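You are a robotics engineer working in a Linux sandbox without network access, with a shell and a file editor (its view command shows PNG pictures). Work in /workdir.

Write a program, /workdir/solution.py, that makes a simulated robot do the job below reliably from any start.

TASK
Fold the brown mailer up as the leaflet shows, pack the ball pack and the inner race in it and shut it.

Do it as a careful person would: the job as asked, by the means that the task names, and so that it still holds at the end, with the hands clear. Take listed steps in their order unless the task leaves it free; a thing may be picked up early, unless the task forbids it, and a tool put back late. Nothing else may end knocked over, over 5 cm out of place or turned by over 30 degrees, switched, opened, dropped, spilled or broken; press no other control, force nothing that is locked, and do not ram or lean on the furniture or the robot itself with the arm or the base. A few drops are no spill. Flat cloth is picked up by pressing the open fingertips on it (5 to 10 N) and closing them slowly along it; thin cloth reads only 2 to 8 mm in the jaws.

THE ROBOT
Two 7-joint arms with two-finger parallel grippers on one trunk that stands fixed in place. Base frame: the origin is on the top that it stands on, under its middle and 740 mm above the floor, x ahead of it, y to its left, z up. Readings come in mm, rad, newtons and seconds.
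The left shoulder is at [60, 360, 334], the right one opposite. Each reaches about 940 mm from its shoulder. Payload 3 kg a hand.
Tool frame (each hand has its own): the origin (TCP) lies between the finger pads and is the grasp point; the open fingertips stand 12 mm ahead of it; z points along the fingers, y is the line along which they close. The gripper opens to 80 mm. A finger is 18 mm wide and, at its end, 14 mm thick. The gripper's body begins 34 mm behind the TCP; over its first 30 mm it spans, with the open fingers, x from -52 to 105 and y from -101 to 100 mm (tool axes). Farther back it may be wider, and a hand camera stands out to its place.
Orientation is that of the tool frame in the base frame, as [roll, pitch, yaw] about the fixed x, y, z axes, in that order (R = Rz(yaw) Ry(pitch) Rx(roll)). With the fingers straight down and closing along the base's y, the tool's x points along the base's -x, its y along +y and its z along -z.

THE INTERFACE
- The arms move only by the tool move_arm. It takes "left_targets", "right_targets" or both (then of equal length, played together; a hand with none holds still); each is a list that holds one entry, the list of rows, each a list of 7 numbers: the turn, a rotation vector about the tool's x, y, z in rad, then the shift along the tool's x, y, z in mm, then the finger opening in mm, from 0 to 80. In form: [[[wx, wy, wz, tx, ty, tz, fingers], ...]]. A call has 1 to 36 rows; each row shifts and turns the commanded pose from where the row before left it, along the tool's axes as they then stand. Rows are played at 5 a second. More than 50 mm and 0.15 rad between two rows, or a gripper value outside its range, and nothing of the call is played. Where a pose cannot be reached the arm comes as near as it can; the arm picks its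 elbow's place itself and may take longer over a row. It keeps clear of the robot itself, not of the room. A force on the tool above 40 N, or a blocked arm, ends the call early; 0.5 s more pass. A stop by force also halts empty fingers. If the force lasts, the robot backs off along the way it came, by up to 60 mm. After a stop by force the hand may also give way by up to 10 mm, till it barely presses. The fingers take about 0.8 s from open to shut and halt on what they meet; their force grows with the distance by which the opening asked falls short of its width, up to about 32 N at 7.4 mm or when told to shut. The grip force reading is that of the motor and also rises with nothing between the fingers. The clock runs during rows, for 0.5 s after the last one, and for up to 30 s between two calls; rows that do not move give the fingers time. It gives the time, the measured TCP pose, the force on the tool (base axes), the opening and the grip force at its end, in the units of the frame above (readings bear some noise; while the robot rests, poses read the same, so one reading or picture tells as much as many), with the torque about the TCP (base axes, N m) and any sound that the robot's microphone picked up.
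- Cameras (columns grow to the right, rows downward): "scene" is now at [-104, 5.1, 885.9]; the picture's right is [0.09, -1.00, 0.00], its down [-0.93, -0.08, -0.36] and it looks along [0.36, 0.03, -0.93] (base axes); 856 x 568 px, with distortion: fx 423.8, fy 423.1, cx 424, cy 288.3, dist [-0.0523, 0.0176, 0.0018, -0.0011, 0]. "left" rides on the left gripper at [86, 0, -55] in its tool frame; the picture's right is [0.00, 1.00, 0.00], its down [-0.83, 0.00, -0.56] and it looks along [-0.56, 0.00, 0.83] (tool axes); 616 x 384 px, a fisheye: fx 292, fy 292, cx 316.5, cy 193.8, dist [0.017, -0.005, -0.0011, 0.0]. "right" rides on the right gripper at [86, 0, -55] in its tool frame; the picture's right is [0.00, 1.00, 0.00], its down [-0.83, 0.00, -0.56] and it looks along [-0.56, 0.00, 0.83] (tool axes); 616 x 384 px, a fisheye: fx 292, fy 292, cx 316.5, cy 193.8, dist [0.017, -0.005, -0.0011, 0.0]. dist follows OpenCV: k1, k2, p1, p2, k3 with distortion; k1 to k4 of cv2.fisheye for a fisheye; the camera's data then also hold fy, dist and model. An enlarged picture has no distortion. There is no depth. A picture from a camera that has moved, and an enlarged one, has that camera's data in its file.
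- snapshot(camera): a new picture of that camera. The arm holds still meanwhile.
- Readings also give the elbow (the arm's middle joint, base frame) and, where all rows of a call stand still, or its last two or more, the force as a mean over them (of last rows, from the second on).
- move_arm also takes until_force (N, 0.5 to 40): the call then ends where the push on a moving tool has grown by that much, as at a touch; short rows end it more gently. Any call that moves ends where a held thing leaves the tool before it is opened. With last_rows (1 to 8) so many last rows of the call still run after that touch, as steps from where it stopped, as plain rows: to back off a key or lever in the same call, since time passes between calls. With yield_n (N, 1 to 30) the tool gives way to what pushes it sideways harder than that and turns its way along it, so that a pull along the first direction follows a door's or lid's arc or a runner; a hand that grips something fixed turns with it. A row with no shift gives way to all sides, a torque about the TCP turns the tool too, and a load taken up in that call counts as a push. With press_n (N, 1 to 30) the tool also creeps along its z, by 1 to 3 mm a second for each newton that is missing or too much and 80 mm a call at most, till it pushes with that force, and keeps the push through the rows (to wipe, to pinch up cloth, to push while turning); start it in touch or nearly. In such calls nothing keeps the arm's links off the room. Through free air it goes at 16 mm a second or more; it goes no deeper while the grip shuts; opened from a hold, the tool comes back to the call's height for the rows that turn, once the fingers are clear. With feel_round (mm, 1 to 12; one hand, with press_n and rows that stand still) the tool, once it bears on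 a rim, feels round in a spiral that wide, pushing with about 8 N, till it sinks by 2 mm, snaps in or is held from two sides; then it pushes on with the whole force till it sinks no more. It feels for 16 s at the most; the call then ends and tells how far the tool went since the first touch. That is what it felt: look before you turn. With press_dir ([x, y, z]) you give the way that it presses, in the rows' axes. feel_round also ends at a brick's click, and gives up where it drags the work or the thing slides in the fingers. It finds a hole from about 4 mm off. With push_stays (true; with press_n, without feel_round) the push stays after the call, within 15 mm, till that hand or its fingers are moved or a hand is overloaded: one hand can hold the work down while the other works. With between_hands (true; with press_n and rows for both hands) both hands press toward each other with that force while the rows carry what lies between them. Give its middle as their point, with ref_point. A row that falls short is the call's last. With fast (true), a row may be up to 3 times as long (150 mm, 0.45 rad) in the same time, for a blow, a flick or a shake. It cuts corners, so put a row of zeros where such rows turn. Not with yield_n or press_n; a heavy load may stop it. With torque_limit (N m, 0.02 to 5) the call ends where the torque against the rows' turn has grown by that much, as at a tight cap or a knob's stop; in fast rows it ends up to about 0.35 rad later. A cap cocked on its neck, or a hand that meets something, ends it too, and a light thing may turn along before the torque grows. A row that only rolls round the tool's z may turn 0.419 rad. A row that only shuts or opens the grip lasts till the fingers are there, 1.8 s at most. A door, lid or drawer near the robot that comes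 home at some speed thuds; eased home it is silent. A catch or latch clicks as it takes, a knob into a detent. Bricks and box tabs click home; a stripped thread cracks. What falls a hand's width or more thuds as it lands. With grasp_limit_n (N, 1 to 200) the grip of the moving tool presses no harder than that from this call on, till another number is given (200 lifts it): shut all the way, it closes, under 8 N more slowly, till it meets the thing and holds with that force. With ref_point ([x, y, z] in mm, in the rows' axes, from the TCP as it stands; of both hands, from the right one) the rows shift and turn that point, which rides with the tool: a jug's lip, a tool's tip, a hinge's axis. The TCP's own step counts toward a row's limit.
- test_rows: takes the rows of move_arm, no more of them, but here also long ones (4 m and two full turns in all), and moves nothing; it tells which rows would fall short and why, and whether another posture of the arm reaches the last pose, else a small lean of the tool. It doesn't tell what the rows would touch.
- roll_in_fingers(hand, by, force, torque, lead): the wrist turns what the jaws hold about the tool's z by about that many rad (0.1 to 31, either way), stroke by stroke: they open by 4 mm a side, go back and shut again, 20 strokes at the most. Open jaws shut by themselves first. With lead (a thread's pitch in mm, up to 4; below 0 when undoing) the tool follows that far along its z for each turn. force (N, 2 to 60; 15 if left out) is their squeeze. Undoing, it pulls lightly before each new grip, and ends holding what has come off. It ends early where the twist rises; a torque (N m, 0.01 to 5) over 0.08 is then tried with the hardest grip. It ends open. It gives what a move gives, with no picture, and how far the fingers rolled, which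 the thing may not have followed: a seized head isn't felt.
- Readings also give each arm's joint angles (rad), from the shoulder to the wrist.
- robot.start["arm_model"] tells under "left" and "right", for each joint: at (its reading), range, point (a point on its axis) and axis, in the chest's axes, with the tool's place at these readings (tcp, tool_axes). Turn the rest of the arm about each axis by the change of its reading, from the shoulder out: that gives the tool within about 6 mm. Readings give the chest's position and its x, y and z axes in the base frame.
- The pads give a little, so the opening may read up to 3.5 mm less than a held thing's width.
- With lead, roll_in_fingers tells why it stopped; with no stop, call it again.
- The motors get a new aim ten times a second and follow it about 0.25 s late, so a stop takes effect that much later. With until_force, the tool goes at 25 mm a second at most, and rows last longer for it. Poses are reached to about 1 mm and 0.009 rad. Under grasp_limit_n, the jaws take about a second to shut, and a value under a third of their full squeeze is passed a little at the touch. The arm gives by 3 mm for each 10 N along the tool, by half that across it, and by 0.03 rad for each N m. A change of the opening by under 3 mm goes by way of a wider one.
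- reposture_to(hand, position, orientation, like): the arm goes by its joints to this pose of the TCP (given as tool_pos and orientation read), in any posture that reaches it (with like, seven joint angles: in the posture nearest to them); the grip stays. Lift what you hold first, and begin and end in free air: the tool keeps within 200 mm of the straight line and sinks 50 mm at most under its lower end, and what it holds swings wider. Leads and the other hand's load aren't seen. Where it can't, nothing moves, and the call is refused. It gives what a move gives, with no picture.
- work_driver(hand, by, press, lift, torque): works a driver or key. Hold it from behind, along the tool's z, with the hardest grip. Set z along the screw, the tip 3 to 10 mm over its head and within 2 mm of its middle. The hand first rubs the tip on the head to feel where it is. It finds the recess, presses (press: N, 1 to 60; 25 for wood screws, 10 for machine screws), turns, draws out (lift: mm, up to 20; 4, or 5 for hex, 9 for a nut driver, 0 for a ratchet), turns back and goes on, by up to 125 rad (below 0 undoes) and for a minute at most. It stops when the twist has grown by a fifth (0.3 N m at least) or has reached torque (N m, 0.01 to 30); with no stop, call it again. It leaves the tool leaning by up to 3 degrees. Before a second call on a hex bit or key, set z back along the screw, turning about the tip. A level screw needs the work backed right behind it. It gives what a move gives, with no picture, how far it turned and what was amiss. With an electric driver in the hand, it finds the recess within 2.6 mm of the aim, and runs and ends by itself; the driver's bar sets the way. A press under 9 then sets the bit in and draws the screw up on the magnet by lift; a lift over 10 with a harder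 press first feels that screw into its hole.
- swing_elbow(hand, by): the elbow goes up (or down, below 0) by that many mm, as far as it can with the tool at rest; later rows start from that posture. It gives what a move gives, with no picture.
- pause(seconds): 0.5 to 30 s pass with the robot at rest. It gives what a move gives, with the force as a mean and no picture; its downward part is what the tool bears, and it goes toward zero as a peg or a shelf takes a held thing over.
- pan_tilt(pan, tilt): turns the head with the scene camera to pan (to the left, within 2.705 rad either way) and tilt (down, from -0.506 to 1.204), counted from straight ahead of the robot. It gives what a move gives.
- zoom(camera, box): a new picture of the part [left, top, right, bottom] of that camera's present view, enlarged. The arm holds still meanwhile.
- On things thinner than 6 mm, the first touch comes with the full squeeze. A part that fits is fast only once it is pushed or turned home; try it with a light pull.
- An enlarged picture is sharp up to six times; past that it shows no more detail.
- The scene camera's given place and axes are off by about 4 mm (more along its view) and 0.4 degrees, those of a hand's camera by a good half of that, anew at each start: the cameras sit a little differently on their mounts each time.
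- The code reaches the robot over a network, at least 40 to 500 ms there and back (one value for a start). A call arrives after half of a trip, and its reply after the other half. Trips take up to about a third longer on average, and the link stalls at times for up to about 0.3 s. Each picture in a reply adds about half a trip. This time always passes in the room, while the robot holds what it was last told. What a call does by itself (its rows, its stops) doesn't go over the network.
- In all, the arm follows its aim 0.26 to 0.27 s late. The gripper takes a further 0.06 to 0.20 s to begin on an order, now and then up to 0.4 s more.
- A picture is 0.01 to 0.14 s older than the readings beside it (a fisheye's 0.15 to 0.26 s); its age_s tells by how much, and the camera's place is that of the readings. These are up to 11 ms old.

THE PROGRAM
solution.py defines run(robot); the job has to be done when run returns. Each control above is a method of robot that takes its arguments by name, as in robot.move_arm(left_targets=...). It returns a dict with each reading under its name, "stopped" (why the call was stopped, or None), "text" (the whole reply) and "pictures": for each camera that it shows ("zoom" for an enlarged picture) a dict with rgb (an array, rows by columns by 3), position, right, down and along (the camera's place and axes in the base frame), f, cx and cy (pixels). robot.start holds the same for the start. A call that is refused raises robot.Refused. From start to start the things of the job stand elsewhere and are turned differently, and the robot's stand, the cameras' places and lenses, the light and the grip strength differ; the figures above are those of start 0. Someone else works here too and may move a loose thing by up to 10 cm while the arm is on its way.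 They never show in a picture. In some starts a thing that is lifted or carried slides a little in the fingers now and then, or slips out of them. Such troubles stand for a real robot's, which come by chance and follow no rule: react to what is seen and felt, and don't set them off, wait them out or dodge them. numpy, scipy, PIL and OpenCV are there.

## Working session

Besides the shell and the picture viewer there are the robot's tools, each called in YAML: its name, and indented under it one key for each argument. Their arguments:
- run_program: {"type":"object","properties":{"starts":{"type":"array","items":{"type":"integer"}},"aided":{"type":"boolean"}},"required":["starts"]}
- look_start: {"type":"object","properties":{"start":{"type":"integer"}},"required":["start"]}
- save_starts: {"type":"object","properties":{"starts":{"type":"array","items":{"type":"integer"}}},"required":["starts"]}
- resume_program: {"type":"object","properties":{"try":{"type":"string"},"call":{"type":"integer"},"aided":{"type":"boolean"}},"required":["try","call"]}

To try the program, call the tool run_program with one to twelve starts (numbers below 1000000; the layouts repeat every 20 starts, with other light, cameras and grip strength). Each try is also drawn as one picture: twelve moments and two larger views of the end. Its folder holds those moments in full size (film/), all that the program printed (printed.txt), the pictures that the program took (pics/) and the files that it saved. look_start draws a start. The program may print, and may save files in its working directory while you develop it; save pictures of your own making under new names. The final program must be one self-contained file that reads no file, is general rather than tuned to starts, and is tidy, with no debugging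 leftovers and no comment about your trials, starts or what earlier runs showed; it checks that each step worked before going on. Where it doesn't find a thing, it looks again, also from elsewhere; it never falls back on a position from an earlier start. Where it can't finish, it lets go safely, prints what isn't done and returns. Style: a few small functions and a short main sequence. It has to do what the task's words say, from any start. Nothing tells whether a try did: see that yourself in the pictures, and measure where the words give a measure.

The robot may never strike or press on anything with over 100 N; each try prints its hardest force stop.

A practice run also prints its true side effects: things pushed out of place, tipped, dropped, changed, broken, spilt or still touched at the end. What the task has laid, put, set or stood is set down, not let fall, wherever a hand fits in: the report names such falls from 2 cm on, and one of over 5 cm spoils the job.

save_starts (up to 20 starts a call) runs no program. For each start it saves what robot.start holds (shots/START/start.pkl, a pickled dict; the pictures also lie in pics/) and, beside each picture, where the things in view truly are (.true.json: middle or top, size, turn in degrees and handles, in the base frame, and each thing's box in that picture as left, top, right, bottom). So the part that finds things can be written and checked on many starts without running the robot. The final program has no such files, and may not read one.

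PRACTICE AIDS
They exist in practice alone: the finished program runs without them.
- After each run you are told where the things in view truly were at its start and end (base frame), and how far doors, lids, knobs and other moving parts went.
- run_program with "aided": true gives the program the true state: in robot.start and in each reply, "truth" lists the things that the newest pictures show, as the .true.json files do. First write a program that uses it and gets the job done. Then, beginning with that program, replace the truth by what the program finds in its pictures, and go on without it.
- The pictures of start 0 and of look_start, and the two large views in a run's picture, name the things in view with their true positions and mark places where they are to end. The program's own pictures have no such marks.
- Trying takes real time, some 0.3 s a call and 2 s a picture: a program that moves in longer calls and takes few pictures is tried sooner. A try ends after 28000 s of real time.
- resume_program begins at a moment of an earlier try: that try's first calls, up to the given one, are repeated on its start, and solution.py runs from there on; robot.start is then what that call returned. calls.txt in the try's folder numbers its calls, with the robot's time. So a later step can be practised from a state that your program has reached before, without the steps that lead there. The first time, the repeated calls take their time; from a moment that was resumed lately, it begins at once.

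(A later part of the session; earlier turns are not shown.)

View /workdir/pics/m.png

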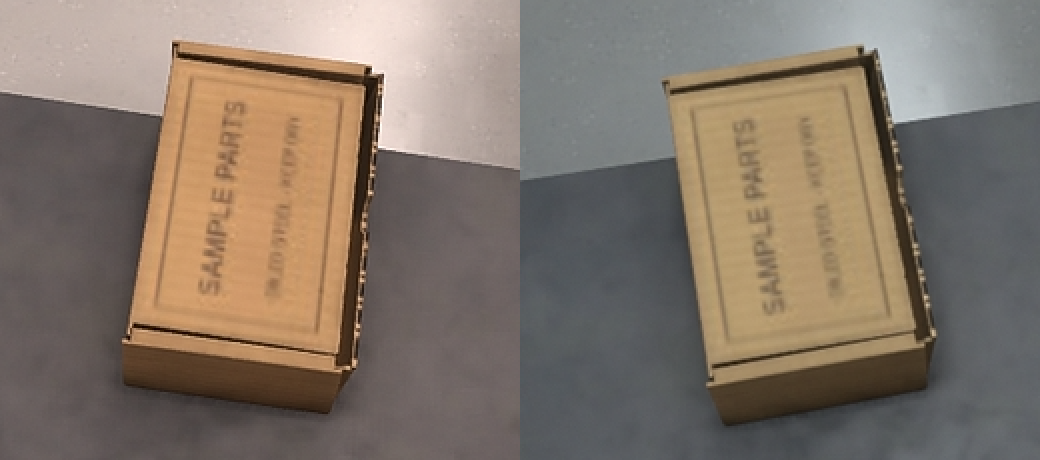

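```bash
cd /workdir; ls dev; wc -l dev/core.py dev/job.py dev/stages.py dev/vision.py dev/drive.py
```

```text
MUJOCO_LOG.TXT
__pycache__
core.py
drive.py
fitik.py
full.py
g1.py
g10.py
g11.py
g12.py
g13.py
g2.py
g3.py
g4.py
g5.py
g6.py
g7.py
g8.py
g9.py
ghost.py
hand.pkl
job.py
job_v1.py
job_v2.py
job_v3.py
job_v4.py
job_v5.py
kin.py
lg.sh
lib.py
log.txt
looks.py
mont.py
ortho.py
post.py
r1.py
stages.py
starts.py
t1.py
t2.py
t3.py
t4.py
t5.py
t6.py
t7.py
t8.py
twin.py
v1.py
v2.py
v3.py
v4.py
v5.py
v6.py
vision.py
vision_v1.py
  235 dev/core.py
  344 dev/job.py
   36 dev/stages.py
  215 dev/vision.py
   77 dev/drive.py
  907 total
```

```bash
cd /workdir/dev; cat core.py
```

```text
import re

import numpy as np
import cv2
from scipy.ndimage import map_coordinates
from scipy.optimize import least_squares, minimize
from scipy.spatial.transform import Rotation

X, Y, Z = np.eye(3)
LEFT, RIGHT = 1, -1
NAME = {LEFT: "left", RIGHT: "right"}
DOWN = np.diag([-1.0, 1.0, -1.0])
CELL, STIFFNESS = 538, 3.1


class Failed(Exception):
    """A step did not do what it should."""


def vec(*v):
    return np.array(v, float)


def rot(axis, degrees):
    return Rotation.from_rotvec(np.radians(degrees) * axis).as_matrix()


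def lean(azimuth, pitch):
    """Fingers down, the wrist leaning by pitch toward azimuth, the camera on the other side."""
    return rot(Z, azimuth) @ rot(Y, pitch) @ DOWN


def between(a, b, step, turn):
    """Poses on the straight way from pose a to pose b, without a."""
    w = Rotation.from_matrix(a[1].T @ b[1]).as_rotvec()
    n = int(max(1, np.ceil(np.linalg.norm(b[0] - a[0]) / step), np.ceil(np.linalg.norm(w) / turn)))
    return [(a[0] + (b[0] - a[0]) * k / n, a[1] @ Rotation.from_rotvec(w * k / n).as_matrix())
            for k in range(1, n + 1)]


class Place:
    """A level frame on the table."""

    def __init__(self, x, y, heading):
        self.at, self.heading, self.axes = vec(x, y, 0), (heading + 180) % 360 - 180, rot(Z, heading)

    def point(self, *p):
        return self.at + self.axes @ np.ravel(p)

    def local(self, p):
        return (p - self.at) @ self.axes

    def pose(self, p, axes):
        return self.point(p), self.axes @ axes

    def turned(self, degrees):
        return Place(*self.at[:2], self.heading + degrees)


class Chain:
    """The links of one arm, worked out for many postures at once."""

    def __init__(self, start, hand):
        model, chest = start["arm_model"][NAME[hand]], np.array(start["chest position"])
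        self.hand, self.at, self.axis = hand, np.array(model["at"]), np.array(model["axis"])
        self.point, self.tcp = model["point"] + chest, model["tcp"] + chest
        self.tool, (self.low, self.high) = np.array(model["tool_axes"]).T, np.array(model["range"]).T

    def place(self, q):
        turn, shift, points, axes = np.tile(np.eye(3), (len(q), 1, 1)), 0, [], []
        for j in range(7):
            points.append(turn @ self.point[j] + shift)
            axes.append(turn @ self.axis[j])
            turn = turn @ Rotation.from_rotvec(np.outer(q[:, j] - self.at[j], self.axis[j])).as_matrix()
            shift = points[-1] - turn @ self.point[j]
        return np.stack(points, 1), np.stack(axes, 1), turn @ self.tcp + shift, turn @ self.tool

    def follow(self, q, pose, steps):
        """Goes to a pose with the least turning of the joints, as the arm itself does."""
        for _ in range(steps):
            points, axes, p, tool = self.place(q)
            miss = np.hstack([(pose[0] - p) / 300, Rotation.from_matrix(pose[1] @ tool.transpose(0, 2, 1)).as_rotvec()])
            jacobian = np.concatenate([np.cross(axes, p[:, None] - points) / 300, axes], 2)
            change = jacobian @ np.linalg.solve(jacobian.transpose(0, 2, 1) @ jacobian + 1e-4 * np.eye(6), miss[..., None])
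            q = q + change[..., 0] / np.maximum(1, abs(change).max(1) / 0.4)
        return q, np.linalg.norm(miss, axis=1)

    def balls(self, q):
        """Middles and radii of balls that fill the arm, from the upper arm to the hand."""
        points, axes, p, tool = self.place(q)
        elbow, wrist, flange, along = points[:, 3], points[:, 4], points[:, 6], tool[..., 2]
        fore = axes[:, 4] * np.sign(((wrist - elbow) * axes[:, 4]).sum(1, keepdims=True))
        bulge, over = 70 * axes[:, 5], flange - 135 * along
        balls = [((points[:, 1] + points[:, 2]) / 2, 62), (points[:, 2], 60), (elbow + 62 * axes[:, 3], 56), (elbow - 62 * axes[:, 3], 56),
                 (wrist - 290 * fore, 58), (wrist - 170 * fore + 0.8 * bulge, 48), (wrist + bulge, 52), (wrist - bulge / 6, 52),
                 ((wrist + over) / 2 - bulge / 5, 46), (over, 48), (flange - 85 * along, 46), (flange - 30 * along, 46)]
        balls += [(p + tool @ ball[:3], ball[3]) for ball in ([0, 75, -62, 28], [0, -75, -62, 28], [0, 0, -55, 36], [94, 0, -66, 24])]
        return np.stack([ball[0] for ball in balls], 1), vec(*[ball[1] for ball in balls])

    def gaps(self, q, others):
        """Clearances in mm to all that the arm has to keep off."""
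        middles, radii = self.balls(q)
        x, y, z = np.moveaxis(middles, 2, 0)
        foot = np.hypot(np.hypot(x - self.point[0, 0], abs(y) - abs(self.point[0, 1])), np.maximum(z - 334, 0))
        return {"cell": CELL - abs(y) - radii, "post": np.hypot(x - 425, y + CELL) - 35 - radii, "mast": np.hypot(x, y) - 45 - radii,
                "leaflet": np.maximum(x + 96, z - 400) - radii, "table": (np.maximum(z, x - 412) - radii)[:, :12] + 10,
                "foot": (foot - radii - vec(*[80] * 12, 112, 112, 112, 80))[:, 4:], "elbow": y[:, 2:4] * self.hand - np.minimum(110, y[:, 14:15] * self.hand + 220), "twist": 150 * (1.7 - abs(q[:, 2:3])),
                "stops": 150 * np.minimum(q - self.low, self.high - q),
                "arm": (np.linalg.norm(middles[:, :, None] - others[0], axis=3) - radii[:, None] - others[1]).min(2)}

    def room(self, q, others):
        return np.stack([gap.min(1) for gap in self.gaps(q, others).values()])

    def best_posture(self, now, poses, others, count):
        """The posture at the first pose that leaves most room on the way there and through the other poses, and that room."""
        seeds = np.random.default_rng(0).uniform([-1.3, 0, -1.3, 1.8, -1.4, 0.3, -3.4], [1.6, 0.8, 1.6, 2.8, 1.4, 1.8, 1.9], (count, 7))
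        first, miss = self.follow(np.vstack([now, seeds]), poses[0], 25)
        first = first[miss < 0.003]
        if not len(first):
            return None, -np.inf
        rooms, start = [], self.place(now[None])[2]
        for share in np.linspace(0.15, 1, 7):
            q = now + share * (first - now)
            astray = np.linalg.norm(self.place(q)[2] - start - share * (poses[0][0] - start), axis=1)
            rooms.append([*self.room(q, others) + max(0.4 - share, 0) * 60, 110 - astray])
        q = first
        for a, b in zip(poses, poses[1:]):
            for pose in between(a, b, 40, 0.2):
                q, miss = self.follow(q, pose, 3)
                rooms.append([*self.room(q, others), 45 - 3000 * np.maximum(miss - 0.003, 0)])
        room = 45 - np.linalg.norm(np.maximum(45 - np.min(rooms, 0), 0), 4, axis=0)
        best = np.argmax(room - 2 * np.linalg.norm(first - now, axis=1) - 3 * abs(first[:, 2]))
        return first[best], room[best]


class Arms:
    """Keeps the commanded poses and plays ways through (position, axes[, opening]) stops."""

    def __init__(self, robot):
        self.robot, self.reading = robot, robot.start
        self.chain = {h: Chain(robot.start, h) for h in NAME}
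        self.aim = {h: self.pose(h) for h in NAME}
        self.opening = {h: float(np.clip(self.read(h, "finger_gap"), 0, 80)) for h in NAME}
        self.bearing, self.clicks = set(), 0

    def read(self, hand, what):
        return np.array(self.reading[f"{NAME[hand]}_{what}"], float)

    def pose(self, hand):
        return self.read(hand, "tool_pos"), Rotation.from_euler("xyz", self.read(hand, "orientation")).as_matrix()

    def track(self, hand, stops, step, turn):
        """One (position, axes, opening) for each row."""
        track = [(*self.aim[hand], self.opening[hand])]
        for stop in stops:
            way, gap = between(track[-1], stop, step, turn), track[-1][2]
            gaps = np.linspace(gap, stop[2] if len(stop) > 2 else gap, len(way) + 1)[1:]
            track += [(*pose, gap) for pose, gap in zip(way, gaps)]
        return track[1:]

    def rows(self, hand, track):
        steps = zip([self.aim[hand], *track], track)
        return [[[*Rotation.from_matrix(a[1].T @ b[1]).as_rotvec().tolist(), *((b[0] - a[0]) @ a[1]).tolist(), float(b[2])] for a, b in steps]]

    def reaches(self, hand, poses):
        rows = self.rows(hand, [(*pose, 80) for pose in poses])
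        return "every row is in reach" in self.robot.test_rows(**{f"{NAME[hand]}_targets": rows})["text"]

    def play(self, ways, step=40, turn=0.13, jolts=2, **options):
        """Moves the hands together, going on gently after a short jolt. Returns whether a touch that was asked for ended it."""
        tracks = {h: [(*self.aim[h], self.opening[h])] for h in self.bearing}
        tracks.update({h: self.track(h, stops, step, turn) for h, stops in ways.items()})
        while count := max(map(len, tracks.values())):
            tracks = {h: t + t[-1:] * (count - len(t)) for h, t in tracks.items()}
            self.reading = self.robot.move_arm(**{f"{NAME[h]}_targets": self.rows(h, t[:36]) for h, t in tracks.items()}, **options)
            self.clicks += self.reading["text"].count("click")
            stopped = self.reading["stopped"] or ("out of reach" if "out of reach" in self.reading["text"] else "")
            for h, t in tracks.items():
                self.aim[h], self.opening[h] = t[:36][-1][:2], t[:36][-1][2]
            self.aim.update({h: self.pose(h) for h in NAME if stopped or h not in tracks})
            if "as much as was asked" in stopped:
                return True
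            if not stopped:
                tracks = {h: t[36:] for h, t in tracks.items()}
                continue
            row, jolts = re.search(r"row (\d+).*(passed its limit|left the tool)", stopped), jolts - 1
            if not row or jolts < 0:
                raise Failed(stopped)
            k = max(int(row[1]) - 2, 0)
            back = {h: between(self.aim[h], t[k], 1.5, 0.03) for h, t in tracks.items()}
            count = max(map(len, back.values()))
            tracks = {h: [(*pose, t[k][2]) for pose in back[h] + back[h][-1:] * (count - len(back[h]))] + t[k:] for h, t in tracks.items()}
        return False

    def go(self, hand, *stops, **options):
        return self.play({hand: stops}, **options)

    def shifted(self, hand, *by):
        return self.aim[hand][0] + np.ravel(by), self.aim[hand][1]

    def fingers(self, hand, opening, **options):
        self.go(hand, *[(*self.aim[hand], opening)] * 4, **options)
        return float(self.read(hand, "finger_gap"))

    def touch_down(self, hand, depth, force=2.5):
        if not self.go(hand, self.shifted(hand, 0, 0, -depth), step=0.7, until_force=force):
            raise Failed("nothing under the fingers")

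    def press(self, hand, force):
        """Bears down on what the hand touches, and keeps that up while the other hand works."""
        self.go(hand, self.shifted(hand, 0, 0, -force / STIFFNESS), step=0.7)
        self.bearing.add(hand)

    def plan(self, hand, poses, count=160):
        others = self.chain[-hand].balls(self.read(-hand, "joint angles")[None])
        return self.chain[hand].best_posture(self.read(hand, "joint angles"), poses, others, count)

    def prepare(self, hand, pose, *later):
        """Goes to a pose through free air, in a posture that suits the later ones."""
        like, _ = self.plan(hand, [pose, *later])
        if like is None:
            raise Failed("a pose is out of reach")
        try:
            self.reading = self.robot.reposture_to(
                hand=NAME[hand], position=pose[0].tolist(), like=like.tolist(),
                orientation=Rotation.from_matrix(pose[1]).as_euler("xyz").tolist())
        except self.robot.Refused as refusal:
            raise Failed(refusal) from None
        self.aim.update({h: self.pose(h) for h in NAME if h not in self.bearing})


def fingertip(axes, toward, opening=0):
    """From the TCP to the fingers' corner that stands out most in a direction."""
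    side = np.tanh(6 * (toward @ axes))
    return axes @ vec(8 * side[0], (13 + opening / 2) * side[1], 11.5)
```

```bash
cd /workdir/dev; cat job.py
```

```text
from core import *

FRONT, SIDE, HEIGHT, LID = 56.5, 93.0, 66.5, 110.5


def rest(arms, *hands):
    for hand in hands:
        arms.prepare(hand, (vec(540, 290 * hand, 330), DOWN))


def nudge(arms, blank, side, degrees):
    """Pushes one side flap forward by its back edge, so that the blank swings about its other side."""
    hand, edge, pivot = -side, vec(-53.5, 178 * side, 0), vec(-68, -99 * side, 0)
    start = blank.point(edge - 18 * X)
    axes = lean(hand * np.interp(abs(start[1]), [100, 180], [0, 25]), 40)
    tip = fingertip(axes, -Z) - 2.1 * Z
    start = start - tip
    arms.prepare(hand, (start + vec(170, 0, 130), axes), (start, axes), (start + 200 * X, axes))
    arms.go(hand, (start + 30 * Z, axes, 0), (start + 3 * Z, axes), (start + 3 * Z, axes))
    sag = (arms.aim[hand][0] - arms.pose(hand)[0]) * Z
    way = [blank.point(pivot + rot(Z, -side * a) @ (edge - 5 * X - pivot)) - tip for a in np.linspace(0, degrees, 2 + int(degrees / 3))]
    arms.go(hand, (start + sag + Z, axes), *[(p + sag, axes) for p in (start, *way)], step=9, jolts=5)
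    arms.go(hand, arms.shifted(hand, -6, 0, 12), arms.shifted(hand, 60, 0.7 * max(-hand * arms.aim[hand][0][1], 0) * hand, 190))
    rest(arms, hand)


def bring_to_edge(arms, eyes):
    """Walks the flat blank forward till its front wall juts out over the table's edge."""
    for _ in range(7):
        blank = eyes.flat_blank()
        short = eyes.edge - 62 - 68 - blank.point(-68, 0, 0)[0]
        if short < 18 and abs(blank.heading) < 9:
            return blank
        swing = max(np.degrees(short / 99), abs(blank.heading))
        beyond = min((swing - abs(blank.heading)) / 2, 24)
        nudge(arms, blank, LEFT if blank.heading > 0 else RIGHT, abs(blank.heading) + (beyond if beyond > 5 else 2 * beyond))
    raise Failed("the blank did not come to the table's edge")


def hold_down(arms, hand, place, point, pitch, force=18, opening=60):
    """Bears on the card with both fingertips."""
    p, axes = place.pose(point, pitch)
    p = p - fingertip(axes, -Z)
    arms.prepare(hand, (p + 130 * Z, axes), (p, axes))
    arms.go(hand, (p + 100 * Z, axes, opening), (p + 5 * Z, axes))
    arms.touch_down(hand, 9)
    arms.press(hand, force)


def lift_off(arms, hand):
    arms.bearing.discard(hand)
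    arms.go(hand, arms.shifted(hand, 0, 0, 12), arms.shifted(hand, 0, 0, 115))


def raise_front_wall(arms, blank):
    hand = max(NAME, key=lambda h: blank.point(110, 76 * h, 0)[0])

    def behind(angle, radius=55):
        axes = lean(33 * hand + 0.7 * blank.heading, np.interp(angle, [30, 108], [85, 60]))
        swing = blank.axes @ rot(Y, -angle)
        spot = blank.point(FRONT, 79 * hand, 1.5) + swing @ vec(radius, 0, -1.5)
        return spot - fingertip(axes, swing @ vec(-0.2, 0, 1)), axes

    hold_down(arms, -hand, blank, (-10, 40 * hand, 3), lean(10 * hand, -10))
    p, axes = behind(0)
    arms.prepare(hand, (p + vec(60, 40 * hand, 130), axes), *map(behind, range(0, 109, 27)))
    arms.go(hand, (p + vec(45, 30 * hand, -10), axes, 0), (p - 8 * Z, axes))
    arms.go(hand, *map(behind, range(0, 109, 4)))
    arms.go(hand, *map(behind, range(100, 40, -8)), (behind(48)[0] + vec(50, 30 * hand, 20), behind(48)[1]))
    lift_off(arms, -hand)
    arms.go(hand, arms.shifted(hand, 0, 0, 110))
    rest(arms, hand, -hand)


def places(box, goals):
    """Places in small steps from the box's through the goals."""
    way = [box]
    for goal in goals:
        last, turn = way[-1], (goal.heading - way[-1].heading + 180) % 360 - 180
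        count = 1 + int(max(abs(turn) / 4, np.linalg.norm(goal.at - last.at) / 10))
        way += [Place(*(last.at + k * (goal.at - last.at))[:2], last.heading + k * turn) for k in np.arange(1, count + 1) / count]
    return way


def grip_front_wall(arms, hand, box, slant, offset, above, *goals):
    """Grips the leaning front wall, offset from its middle, so that it can be taken through the goals. Returns the box's new place."""
    height = 16 + 23 * np.cos(np.radians(slant))
    box = Place(*box.point((4.5 - height) * np.tan(np.radians(slant)), 0, 0)[:2], box.heading)
    way = [place.pose((-FRONT, offset * hand, height), lean(-90 * hand, -10)) for place in places(box, goals)]
    p, axes = way[0]
    clear = p - 0.35 * slant * box.axes[:, 0]
    arms.prepare(hand, (clear + above * Z, axes), *way, (way[-1][0] + 80 * Z, way[-1][1]))
    arms.go(hand, (clear + 70 * Z, axes, 56), (clear + 10 * Z, axes), (p, axes), (p, axes))
    if not 0.5 < arms.fingers(hand, 0) < 6:
        raise Failed("the front wall is not in the fingers")
    arms.go(hand, (vec(*p[:2], arms.pose(hand)[0][2] - 1), axes))
    arms.bearing.add(hand)
    return box


def slide(arms, hand, box, *goals):
    """Takes the gripped box through the goals."""
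    p, axes = box.local(arms.aim[hand][0]), box.axes.T @ arms.aim[hand][1]
    arms.go(hand, *[place.pose(p + Z, axes) for place in places(box, goals)], goals[-1].pose(p, axes))
    return goals[-1]


def let_go(arms, hand, opening=70, height=130):
    arms.bearing.discard(hand)
    p, axes = arms.pose(hand)
    arms.go(hand, *[(p + Z, axes, opening)] * 6)
    arms.go(hand, (p + 80 * Z, axes), (vec(*p[:2], height), axes))


def turn_round(arms, eyes, blank):
    x = eyes.edge - 80
    goals = Place(x, 0, 170), Place(x, -30, 135), Place(x, -70, 90), Place(x - 10, -30, 45), Place(x - 26, 0, 12), Place(x - 26, 50, 0)
    box = grip_front_wall(arms, RIGHT, blank.turned(180), 35, 42, 150, *goals)
    slide(arms, RIGHT, box, *goals)
    let_go(arms, RIGHT)


def raise_back_wall(arms, box, presses=(167, 173)):
    """The left hand swings the lid up and right over, so that the back wall stays upright; the right hand holds the blank down."""
    def behind(angle, radius=135, y=118):
        swing, axes = rot(Y, -angle), lean(np.interp(angle, [80, 126], [70, 20]), np.interp(angle, [80, 126, 150], [85, 48, 30]))
        spot = vec(FRONT, y, 1.5) + swing @ vec(radius, 0, -1.5)
        return box.pose(spot - fingertip(axes, swing @ Z), axes)

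    hold_down(arms, RIGHT, box, (-24, 10, 3), lean(14, 0))
    over = [*map(behind, range(30, 131, 4)), behind(130, 120, 60), behind(128, 57, 15)]
    p, axes = behind(0)
    arms.prepare(LEFT, (p + vec(50, 30, 140), axes), behind(0), *over[::5], over[-1])
    arms.go(LEFT, (p + vec(30, 40, -18), axes, 0), (p - 18 * Z, axes))
    arms.go(LEFT, *map(behind, range(0, 89, 4)), *map(behind, range(84, 29, -6)))
    lift_off(arms, RIGHT)
    hold_down(arms, RIGHT, box, (0, -198, 3), lean(90, 0), 26, 72)
    arms.go(LEFT, *over, step=12)
    for deepest in presses:
        flat = [behind(angle, 57 - (angle - 130) / 15, 15) for angle in np.linspace(130, deepest, 28)]
        arms.go(LEFT, *flat, *flat[-1:] * 8)
        arms.go(LEFT, behind(140, 57, 15), behind(128, 57, 15), step=2)
    arms.go(LEFT, *over[:9:-1], step=12)
    arms.go(LEFT, arms.shifted(LEFT, 30, 15, 0), arms.shifted(LEFT, 60, 15, 110))
    lift_off(arms, RIGHT)


def station(eyes, side):
    return Place(eyes.edge - 48, 15 * side, -28 * side)


def fold_flap(arms, hand, box, end, crease, height, roll, gap):
    """Sweeps an ear or a wing round, then pinches it back on its panel so that it stays in. end: 1 at the back, -1 at the front."""
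    def at(inward, y, opening=0, roll=0):
        """Puts the middle of the fingertips there, counted from the crease."""
        axes = rot(Y, -roll) @ lean(90 * hand, 70)
        return (*box.pose(vec(end * (FRONT - inward), (crease + y) * hand, height) - 12 * axes[:, 2], axes), opening)

    arms.go(hand, at(-52, 100), at(-52, 70), at(-50, 40))
    arms.go(hand, at(0, 40), at(33, 37), at(36, 20), at(35, 8), step=9)
    arms.go(hand, at(20, 8, 28, roll), at(3, 8, 66, roll), at(3, 8, 66, roll), at(3, -14.5, 66, roll), step=9)
    arms.go(hand, *[at(3, -14.5, opening, roll) for opening in (55, 44, 33, 24, gap, gap, gap)])
    arms.go(hand, at(3, -14.5, 30, roll), at(3, -14.5, 50, roll), at(3, 30, 50, roll), at(3, 100, 0, roll), step=20)


def fold_ears(arms, hand, box):
    arms.prepare(hand, *[box.pose(p, lean(90 * hand, 70)) for p in ((-70, 215 * hand, 150), (-55, 85 * hand, 43), (105, 140 * hand, 43))])
    fold_flap(arms, hand, box, -1, 89.5, 38, 0, 10.5)
    fold_flap(arms, hand, box, 1, 89.5, 38, 15, 13)
    arms.go(hand, arms.shifted(hand, 0, 0, 90))


def fold_wing(arms, hand, box):
    arms.prepare(hand, *[box.pose(p, lean(90 * hand, 70)) for p in ((105, 215 * hand, 190), (105, 135 * hand, 126), (20, 80 * hand, 126))])
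    fold_flap(arms, hand, box, 1, 82.5, 122, 0, 5)
    arms.go(hand, arms.shifted(hand, 0, 0, 70))


def straddle(hand, box, y, z, tilt=0, opening=80):
    """The pose over a side wall that puts the middle of the inner fingertip at y, z."""
    axes = rot(X, -hand * tilt) @ DOWN
    return (*box.pose(vec(-6, y * hand, z) - axes @ vec(0, -(7 + opening / 2) * hand, 12), axes), opening)


def raise_side(arms, hand, box):
    def at(*where):
        return straddle(hand, box, *where)

    def under(angle):
        spot = vec(0, SIDE, 1.5) + rot(X, angle) @ vec(0, np.interp(angle, [30, 90], [123, 112]), -9)
        return at(*spot[1:], np.interp(angle, [0, 50, 95], [50, 50, 0]), np.interp(angle, [50, 90], [0, 80]))

    arms.prepare(hand, at(270, 110, 50, 0), at(250, -20, 50, 0), under(0), under(45), under(90), at(50, 80), at(76, 32, 0, 11))
    arms.go(hand, at(250, -20, 50, 0), at(217, -20, 50, 0), at(217, -14, 50, 0))
    arms.go(hand, *map(under, range(-4, 96, 4)))


def seat(arms, hand, box):
    """Pinches the inner wall to the outer one and presses its tabs into the slots. Returns whether they clicked."""
    def at(*where):
        return straddle(hand, box, *where)

    clicks = arms.clicks
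    arms.go(hand, at(57, 26, -4, 36), step=7)
    arms.go(hand, at(66, 26, -4, 23), at(74, 26, -4, 14), at(80, 26, -4, 7), step=2)
    arms.go(hand, *[at(80, 26, -4, 0)] * 4)
    arms.go(hand, at(79, 26, 0, 6.5), at(79, 16, 0, 6.5), step=1)
    arms.fingers(hand, 0)
    arms.fingers(hand, 24)
    arms.go(hand, at(62, 32, 0, 40), at(62, 32, 0, 40), at(62, 130, 0, 40), at(130, 260, 0, 40))
    return arms.clicks - clicks >= 2


def right_back_wall(arms, hand, box):
    """Pushes the back wall upright, so that its ear no longer holds the wall top up."""
    axes = lean(72 * hand, 70)
    way = [box.pose(vec(x, y * hand, z) - fingertip(axes, -X), axes) for x, y, z in ((100, 215, 150), (100, 180, 40), (72, 78, 40), (FRONT - 2, 78, 40))]
    arms.prepare(hand, *way)
    arms.go(hand, (*way[1], 0), way[2])
    arms.go(hand, *way[3:] * 3, way[2], step=2)
    arms.go(hand, *way[1::-1])


def roll_in(arms, hand, box):
    def at(*where):
        return straddle(hand, box, *where)

    arms.go(hand, at(85, 113), at(70, 105), at(58, 92), at(52, 78), at(50, 64), at(52, 50, 0, 70), at(54, 36, -2, 52), step=7)
    for _ in range(3):
        if seat(arms, hand, box):
            return
        right_back_wall(arms, hand, box)
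        arms.prepare(hand, at(150, 230), at(50, 130), at(57, 26, -4, 36))
        arms.go(hand, at(50, 130), at(50, 64), at(52, 50, 0, 70), at(54, 36, -2, 52), step=20)
    raise Failed("a side wall does not click into its slots")


def way_out(box, hand, axes):
    """From just over the walls up and over the open lid."""
    return [(box.point(-35, -40 * hand, 265), axes), (box.point(60, 0, 320), axes)]


def from_foot(item):
    """The hand on the item's side, that arm's foot, and the item's distance and direction from it."""
    hand = LEFT if item.at[1] > 0 else RIGHT
    foot = vec(60, 360 * hand, 0)
    x, y, _ = item.at - foot
    return hand, foot, np.hypot(x, y), np.degrees(np.arctan2(y, x))


def around(item, axes, above=0):
    """The pose that has the pads on an item's middle and the fingertips clear of the table, or that much higher."""
    return item.point(0, 0, 9 - 5 * abs(axes[2, 0]) + above - fingertip(axes, -Z)[2]) - axes[:, 2] * (5, 5, 0), axes


def choose_grip(arms, name, item):
    """Azimuth and pitch of the most upright grip that leaves the arm room."""
    def way(azimuth, pitch):
        return [around(item, lean(azimuth, pitch), above) for above in (130, 0)]

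    hand, _, _, direction = from_foot(item)
    tried = []
    for pitch in 12, 25, 40, 55:
        for azimuth in direction + np.arange(-75, 76, 15):
            skew = abs((item.heading - azimuth + 45) % 90 - 45) * (name == "ball pack")
            if skew < 26:
                tried.append((arms.plan(hand, way(azimuth, pitch), 24)[1] - skew / 3 - abs(azimuth) / 20, azimuth, pitch))
        if max(tried)[0] > 8:
            break
    for _, *grip in sorted(tried, reverse=True)[:8]:
        if arms.reaches(hand, way(*grip)):
            return grip
    raise Failed(f"the {name} is out of reach")


def carry(arms, eyes, name, item, axes, way):
    """Grips an item and sets it down at the end of a way."""
    hand = from_foot(item)[0]
    arms.prepare(hand, around(item, axes, 130), around(item, axes), *way)
    arms.go(hand, *[(*around(item, axes, 90), 80)] * 4)
    item = eyes.item_below(hand, name, item)
    arms.go(hand, *[around(item, axes, above) for above in (25, 0, 0)], step=25)
    width = arms.fingers(hand, 0)
    if not 30 < width < 60:
        raise Failed(f"the {name} is not in the fingers")
    arms.go(hand, around(item, axes, 14), *way[:-1], step=25, jolts=0)
    arms.go(hand, way[-1], step=3, jolts=0)
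    arms.fingers(hand, width + 7)


def park(arms, eyes, name, item, azimuth, pitch):
    """Takes an item round the arm's foot and sets it down clear of the card, where a nearly upright hand can take it."""
    hand, foot, distance, direction = from_foot(item)
    stops = [(max(distance, 165), k, 14) for k in (0.75, 0.5, 0.25, 0)] + [(285, 0, 12), (285, 0, 0.5)]
    way = [around(Place(*(foot + r * rot(Z, k * direction)[:, 0])[:2], 0), lean(k * azimuth, max(pitch, 12)), z) for r, k, z in stops]
    carry(arms, eyes, name, item, lean(azimuth, pitch), way)
    arms.go(hand, (*arms.shifted(hand, 0, 0, 0), 80), *[arms.shifted(hand, 0, 0, z) for z in (0, 0, 50)], arms.shifted(hand, 60, -20 * hand, 150))
    rest(arms, hand)


def pack(arms, eyes, box, name, item, azimuth, pitch, y):
    """Carries an item low over the table to the box, lifts it over the side wall and sets it down at y."""
    hand, side = from_foot(item)[0], np.sign(box.local(item.at)[1])
    way = [box.pose((-15, 205 * side, 48), lean(0, 8))] + [box.pose((-15, *p), DOWN) for p in ((150 * side, 113), (y, 113), (y, 47), (y, 37))]
    carry(arms, eyes, name, item, lean(azimuth, pitch), way)
    arms.go(hand, box.pose((-15, y, 120), DOWN), *way_out(box, hand, way[-1][1]))
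    rest(arms, hand)


def on_lid(box, angle, along, out, turn, facing):
    """A point of the lid, closed by angle, and the axes of a hand that closes across the lid's crease, turned forward by turn."""
    return box.pose(vec(FRONT, 0, HEIGHT) + rot(Y, -angle) @ vec(out, 0, along), rot(Y, -turn) @ lean(90 * facing, 0))


def crease_tuck(arms, hand, box, facing):
    """Grips the upright tuck and bends it forward."""
    way = [on_lid(box, 0, LID + 48 * np.cos(a), -48 * np.sin(a), np.degrees(a), facing) for a in np.radians(np.linspace(0, 88, 15))]
    p, axes = way[0]
    arms.prepare(hand, (p + 70 * Z, axes), *way[::7], on_lid(box, 0, LID + 10, -110, 88, facing))
    arms.go(hand, (p + 40 * Z, axes, 50), (p, axes))
    if not 0.5 < arms.fingers(hand, 0) < 6:
        raise Failed("the tuck is not in the fingers")
    arms.go(hand, *way, *way[-1:] * 3, *way[-2:6:-1])
    arms.fingers(hand, 40)
    arms.go(hand, arms.shifted(hand, -60 * arms.aim[hand][1][:, 2]))


def shut_lid(arms, hand, box, facing):
    """Takes the tuck's crease between the fingers, leads the tuck in behind the front wall and pushes the lid home."""
    def at(angle, along, out, opening, turn=None):
        """Puts the inner edge of the rear fingertip there."""
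        p, axes = on_lid(box, angle, along, out, angle if turn is None else turn, facing)
        return p - axes @ vec(0, -opening / 2 * facing, 12), axes, opening

    wedge = [at(0, LID + 2 + 43 * np.cos(a), 60 - 43 * np.sin(a), 46) for a in np.radians(np.linspace(10, 90, 11))]
    wedge += [at(0, 103, 13, 42), at(0, 97, 7, 36), at(0, 96, 1.5, 30)]
    swing = [at(angle, 96, 1.5, 30) for angle in range(4, 65, 4)]
    home = [at(64 + k / 2, 96, 1.5, 30, 64 - 4 * k) for k in range(1, 17)] + [at(angle, 96, 1.5, 30, 0) for angle in range(74, 93)]
    arms.prepare(hand, at(0, 215, 52, 46), wedge[-1], swing[7], swing[-1], home[-1])
    arms.go(hand, at(0, 170, 52, 46))
    for way in wedge, swing, home:
        arms.go(hand, *way, step=7)
    arms.go(hand, arms.shifted(hand, 0, 0, 15), step=3)
    arms.go(hand, arms.shifted(hand, 0, 0, 170))
```

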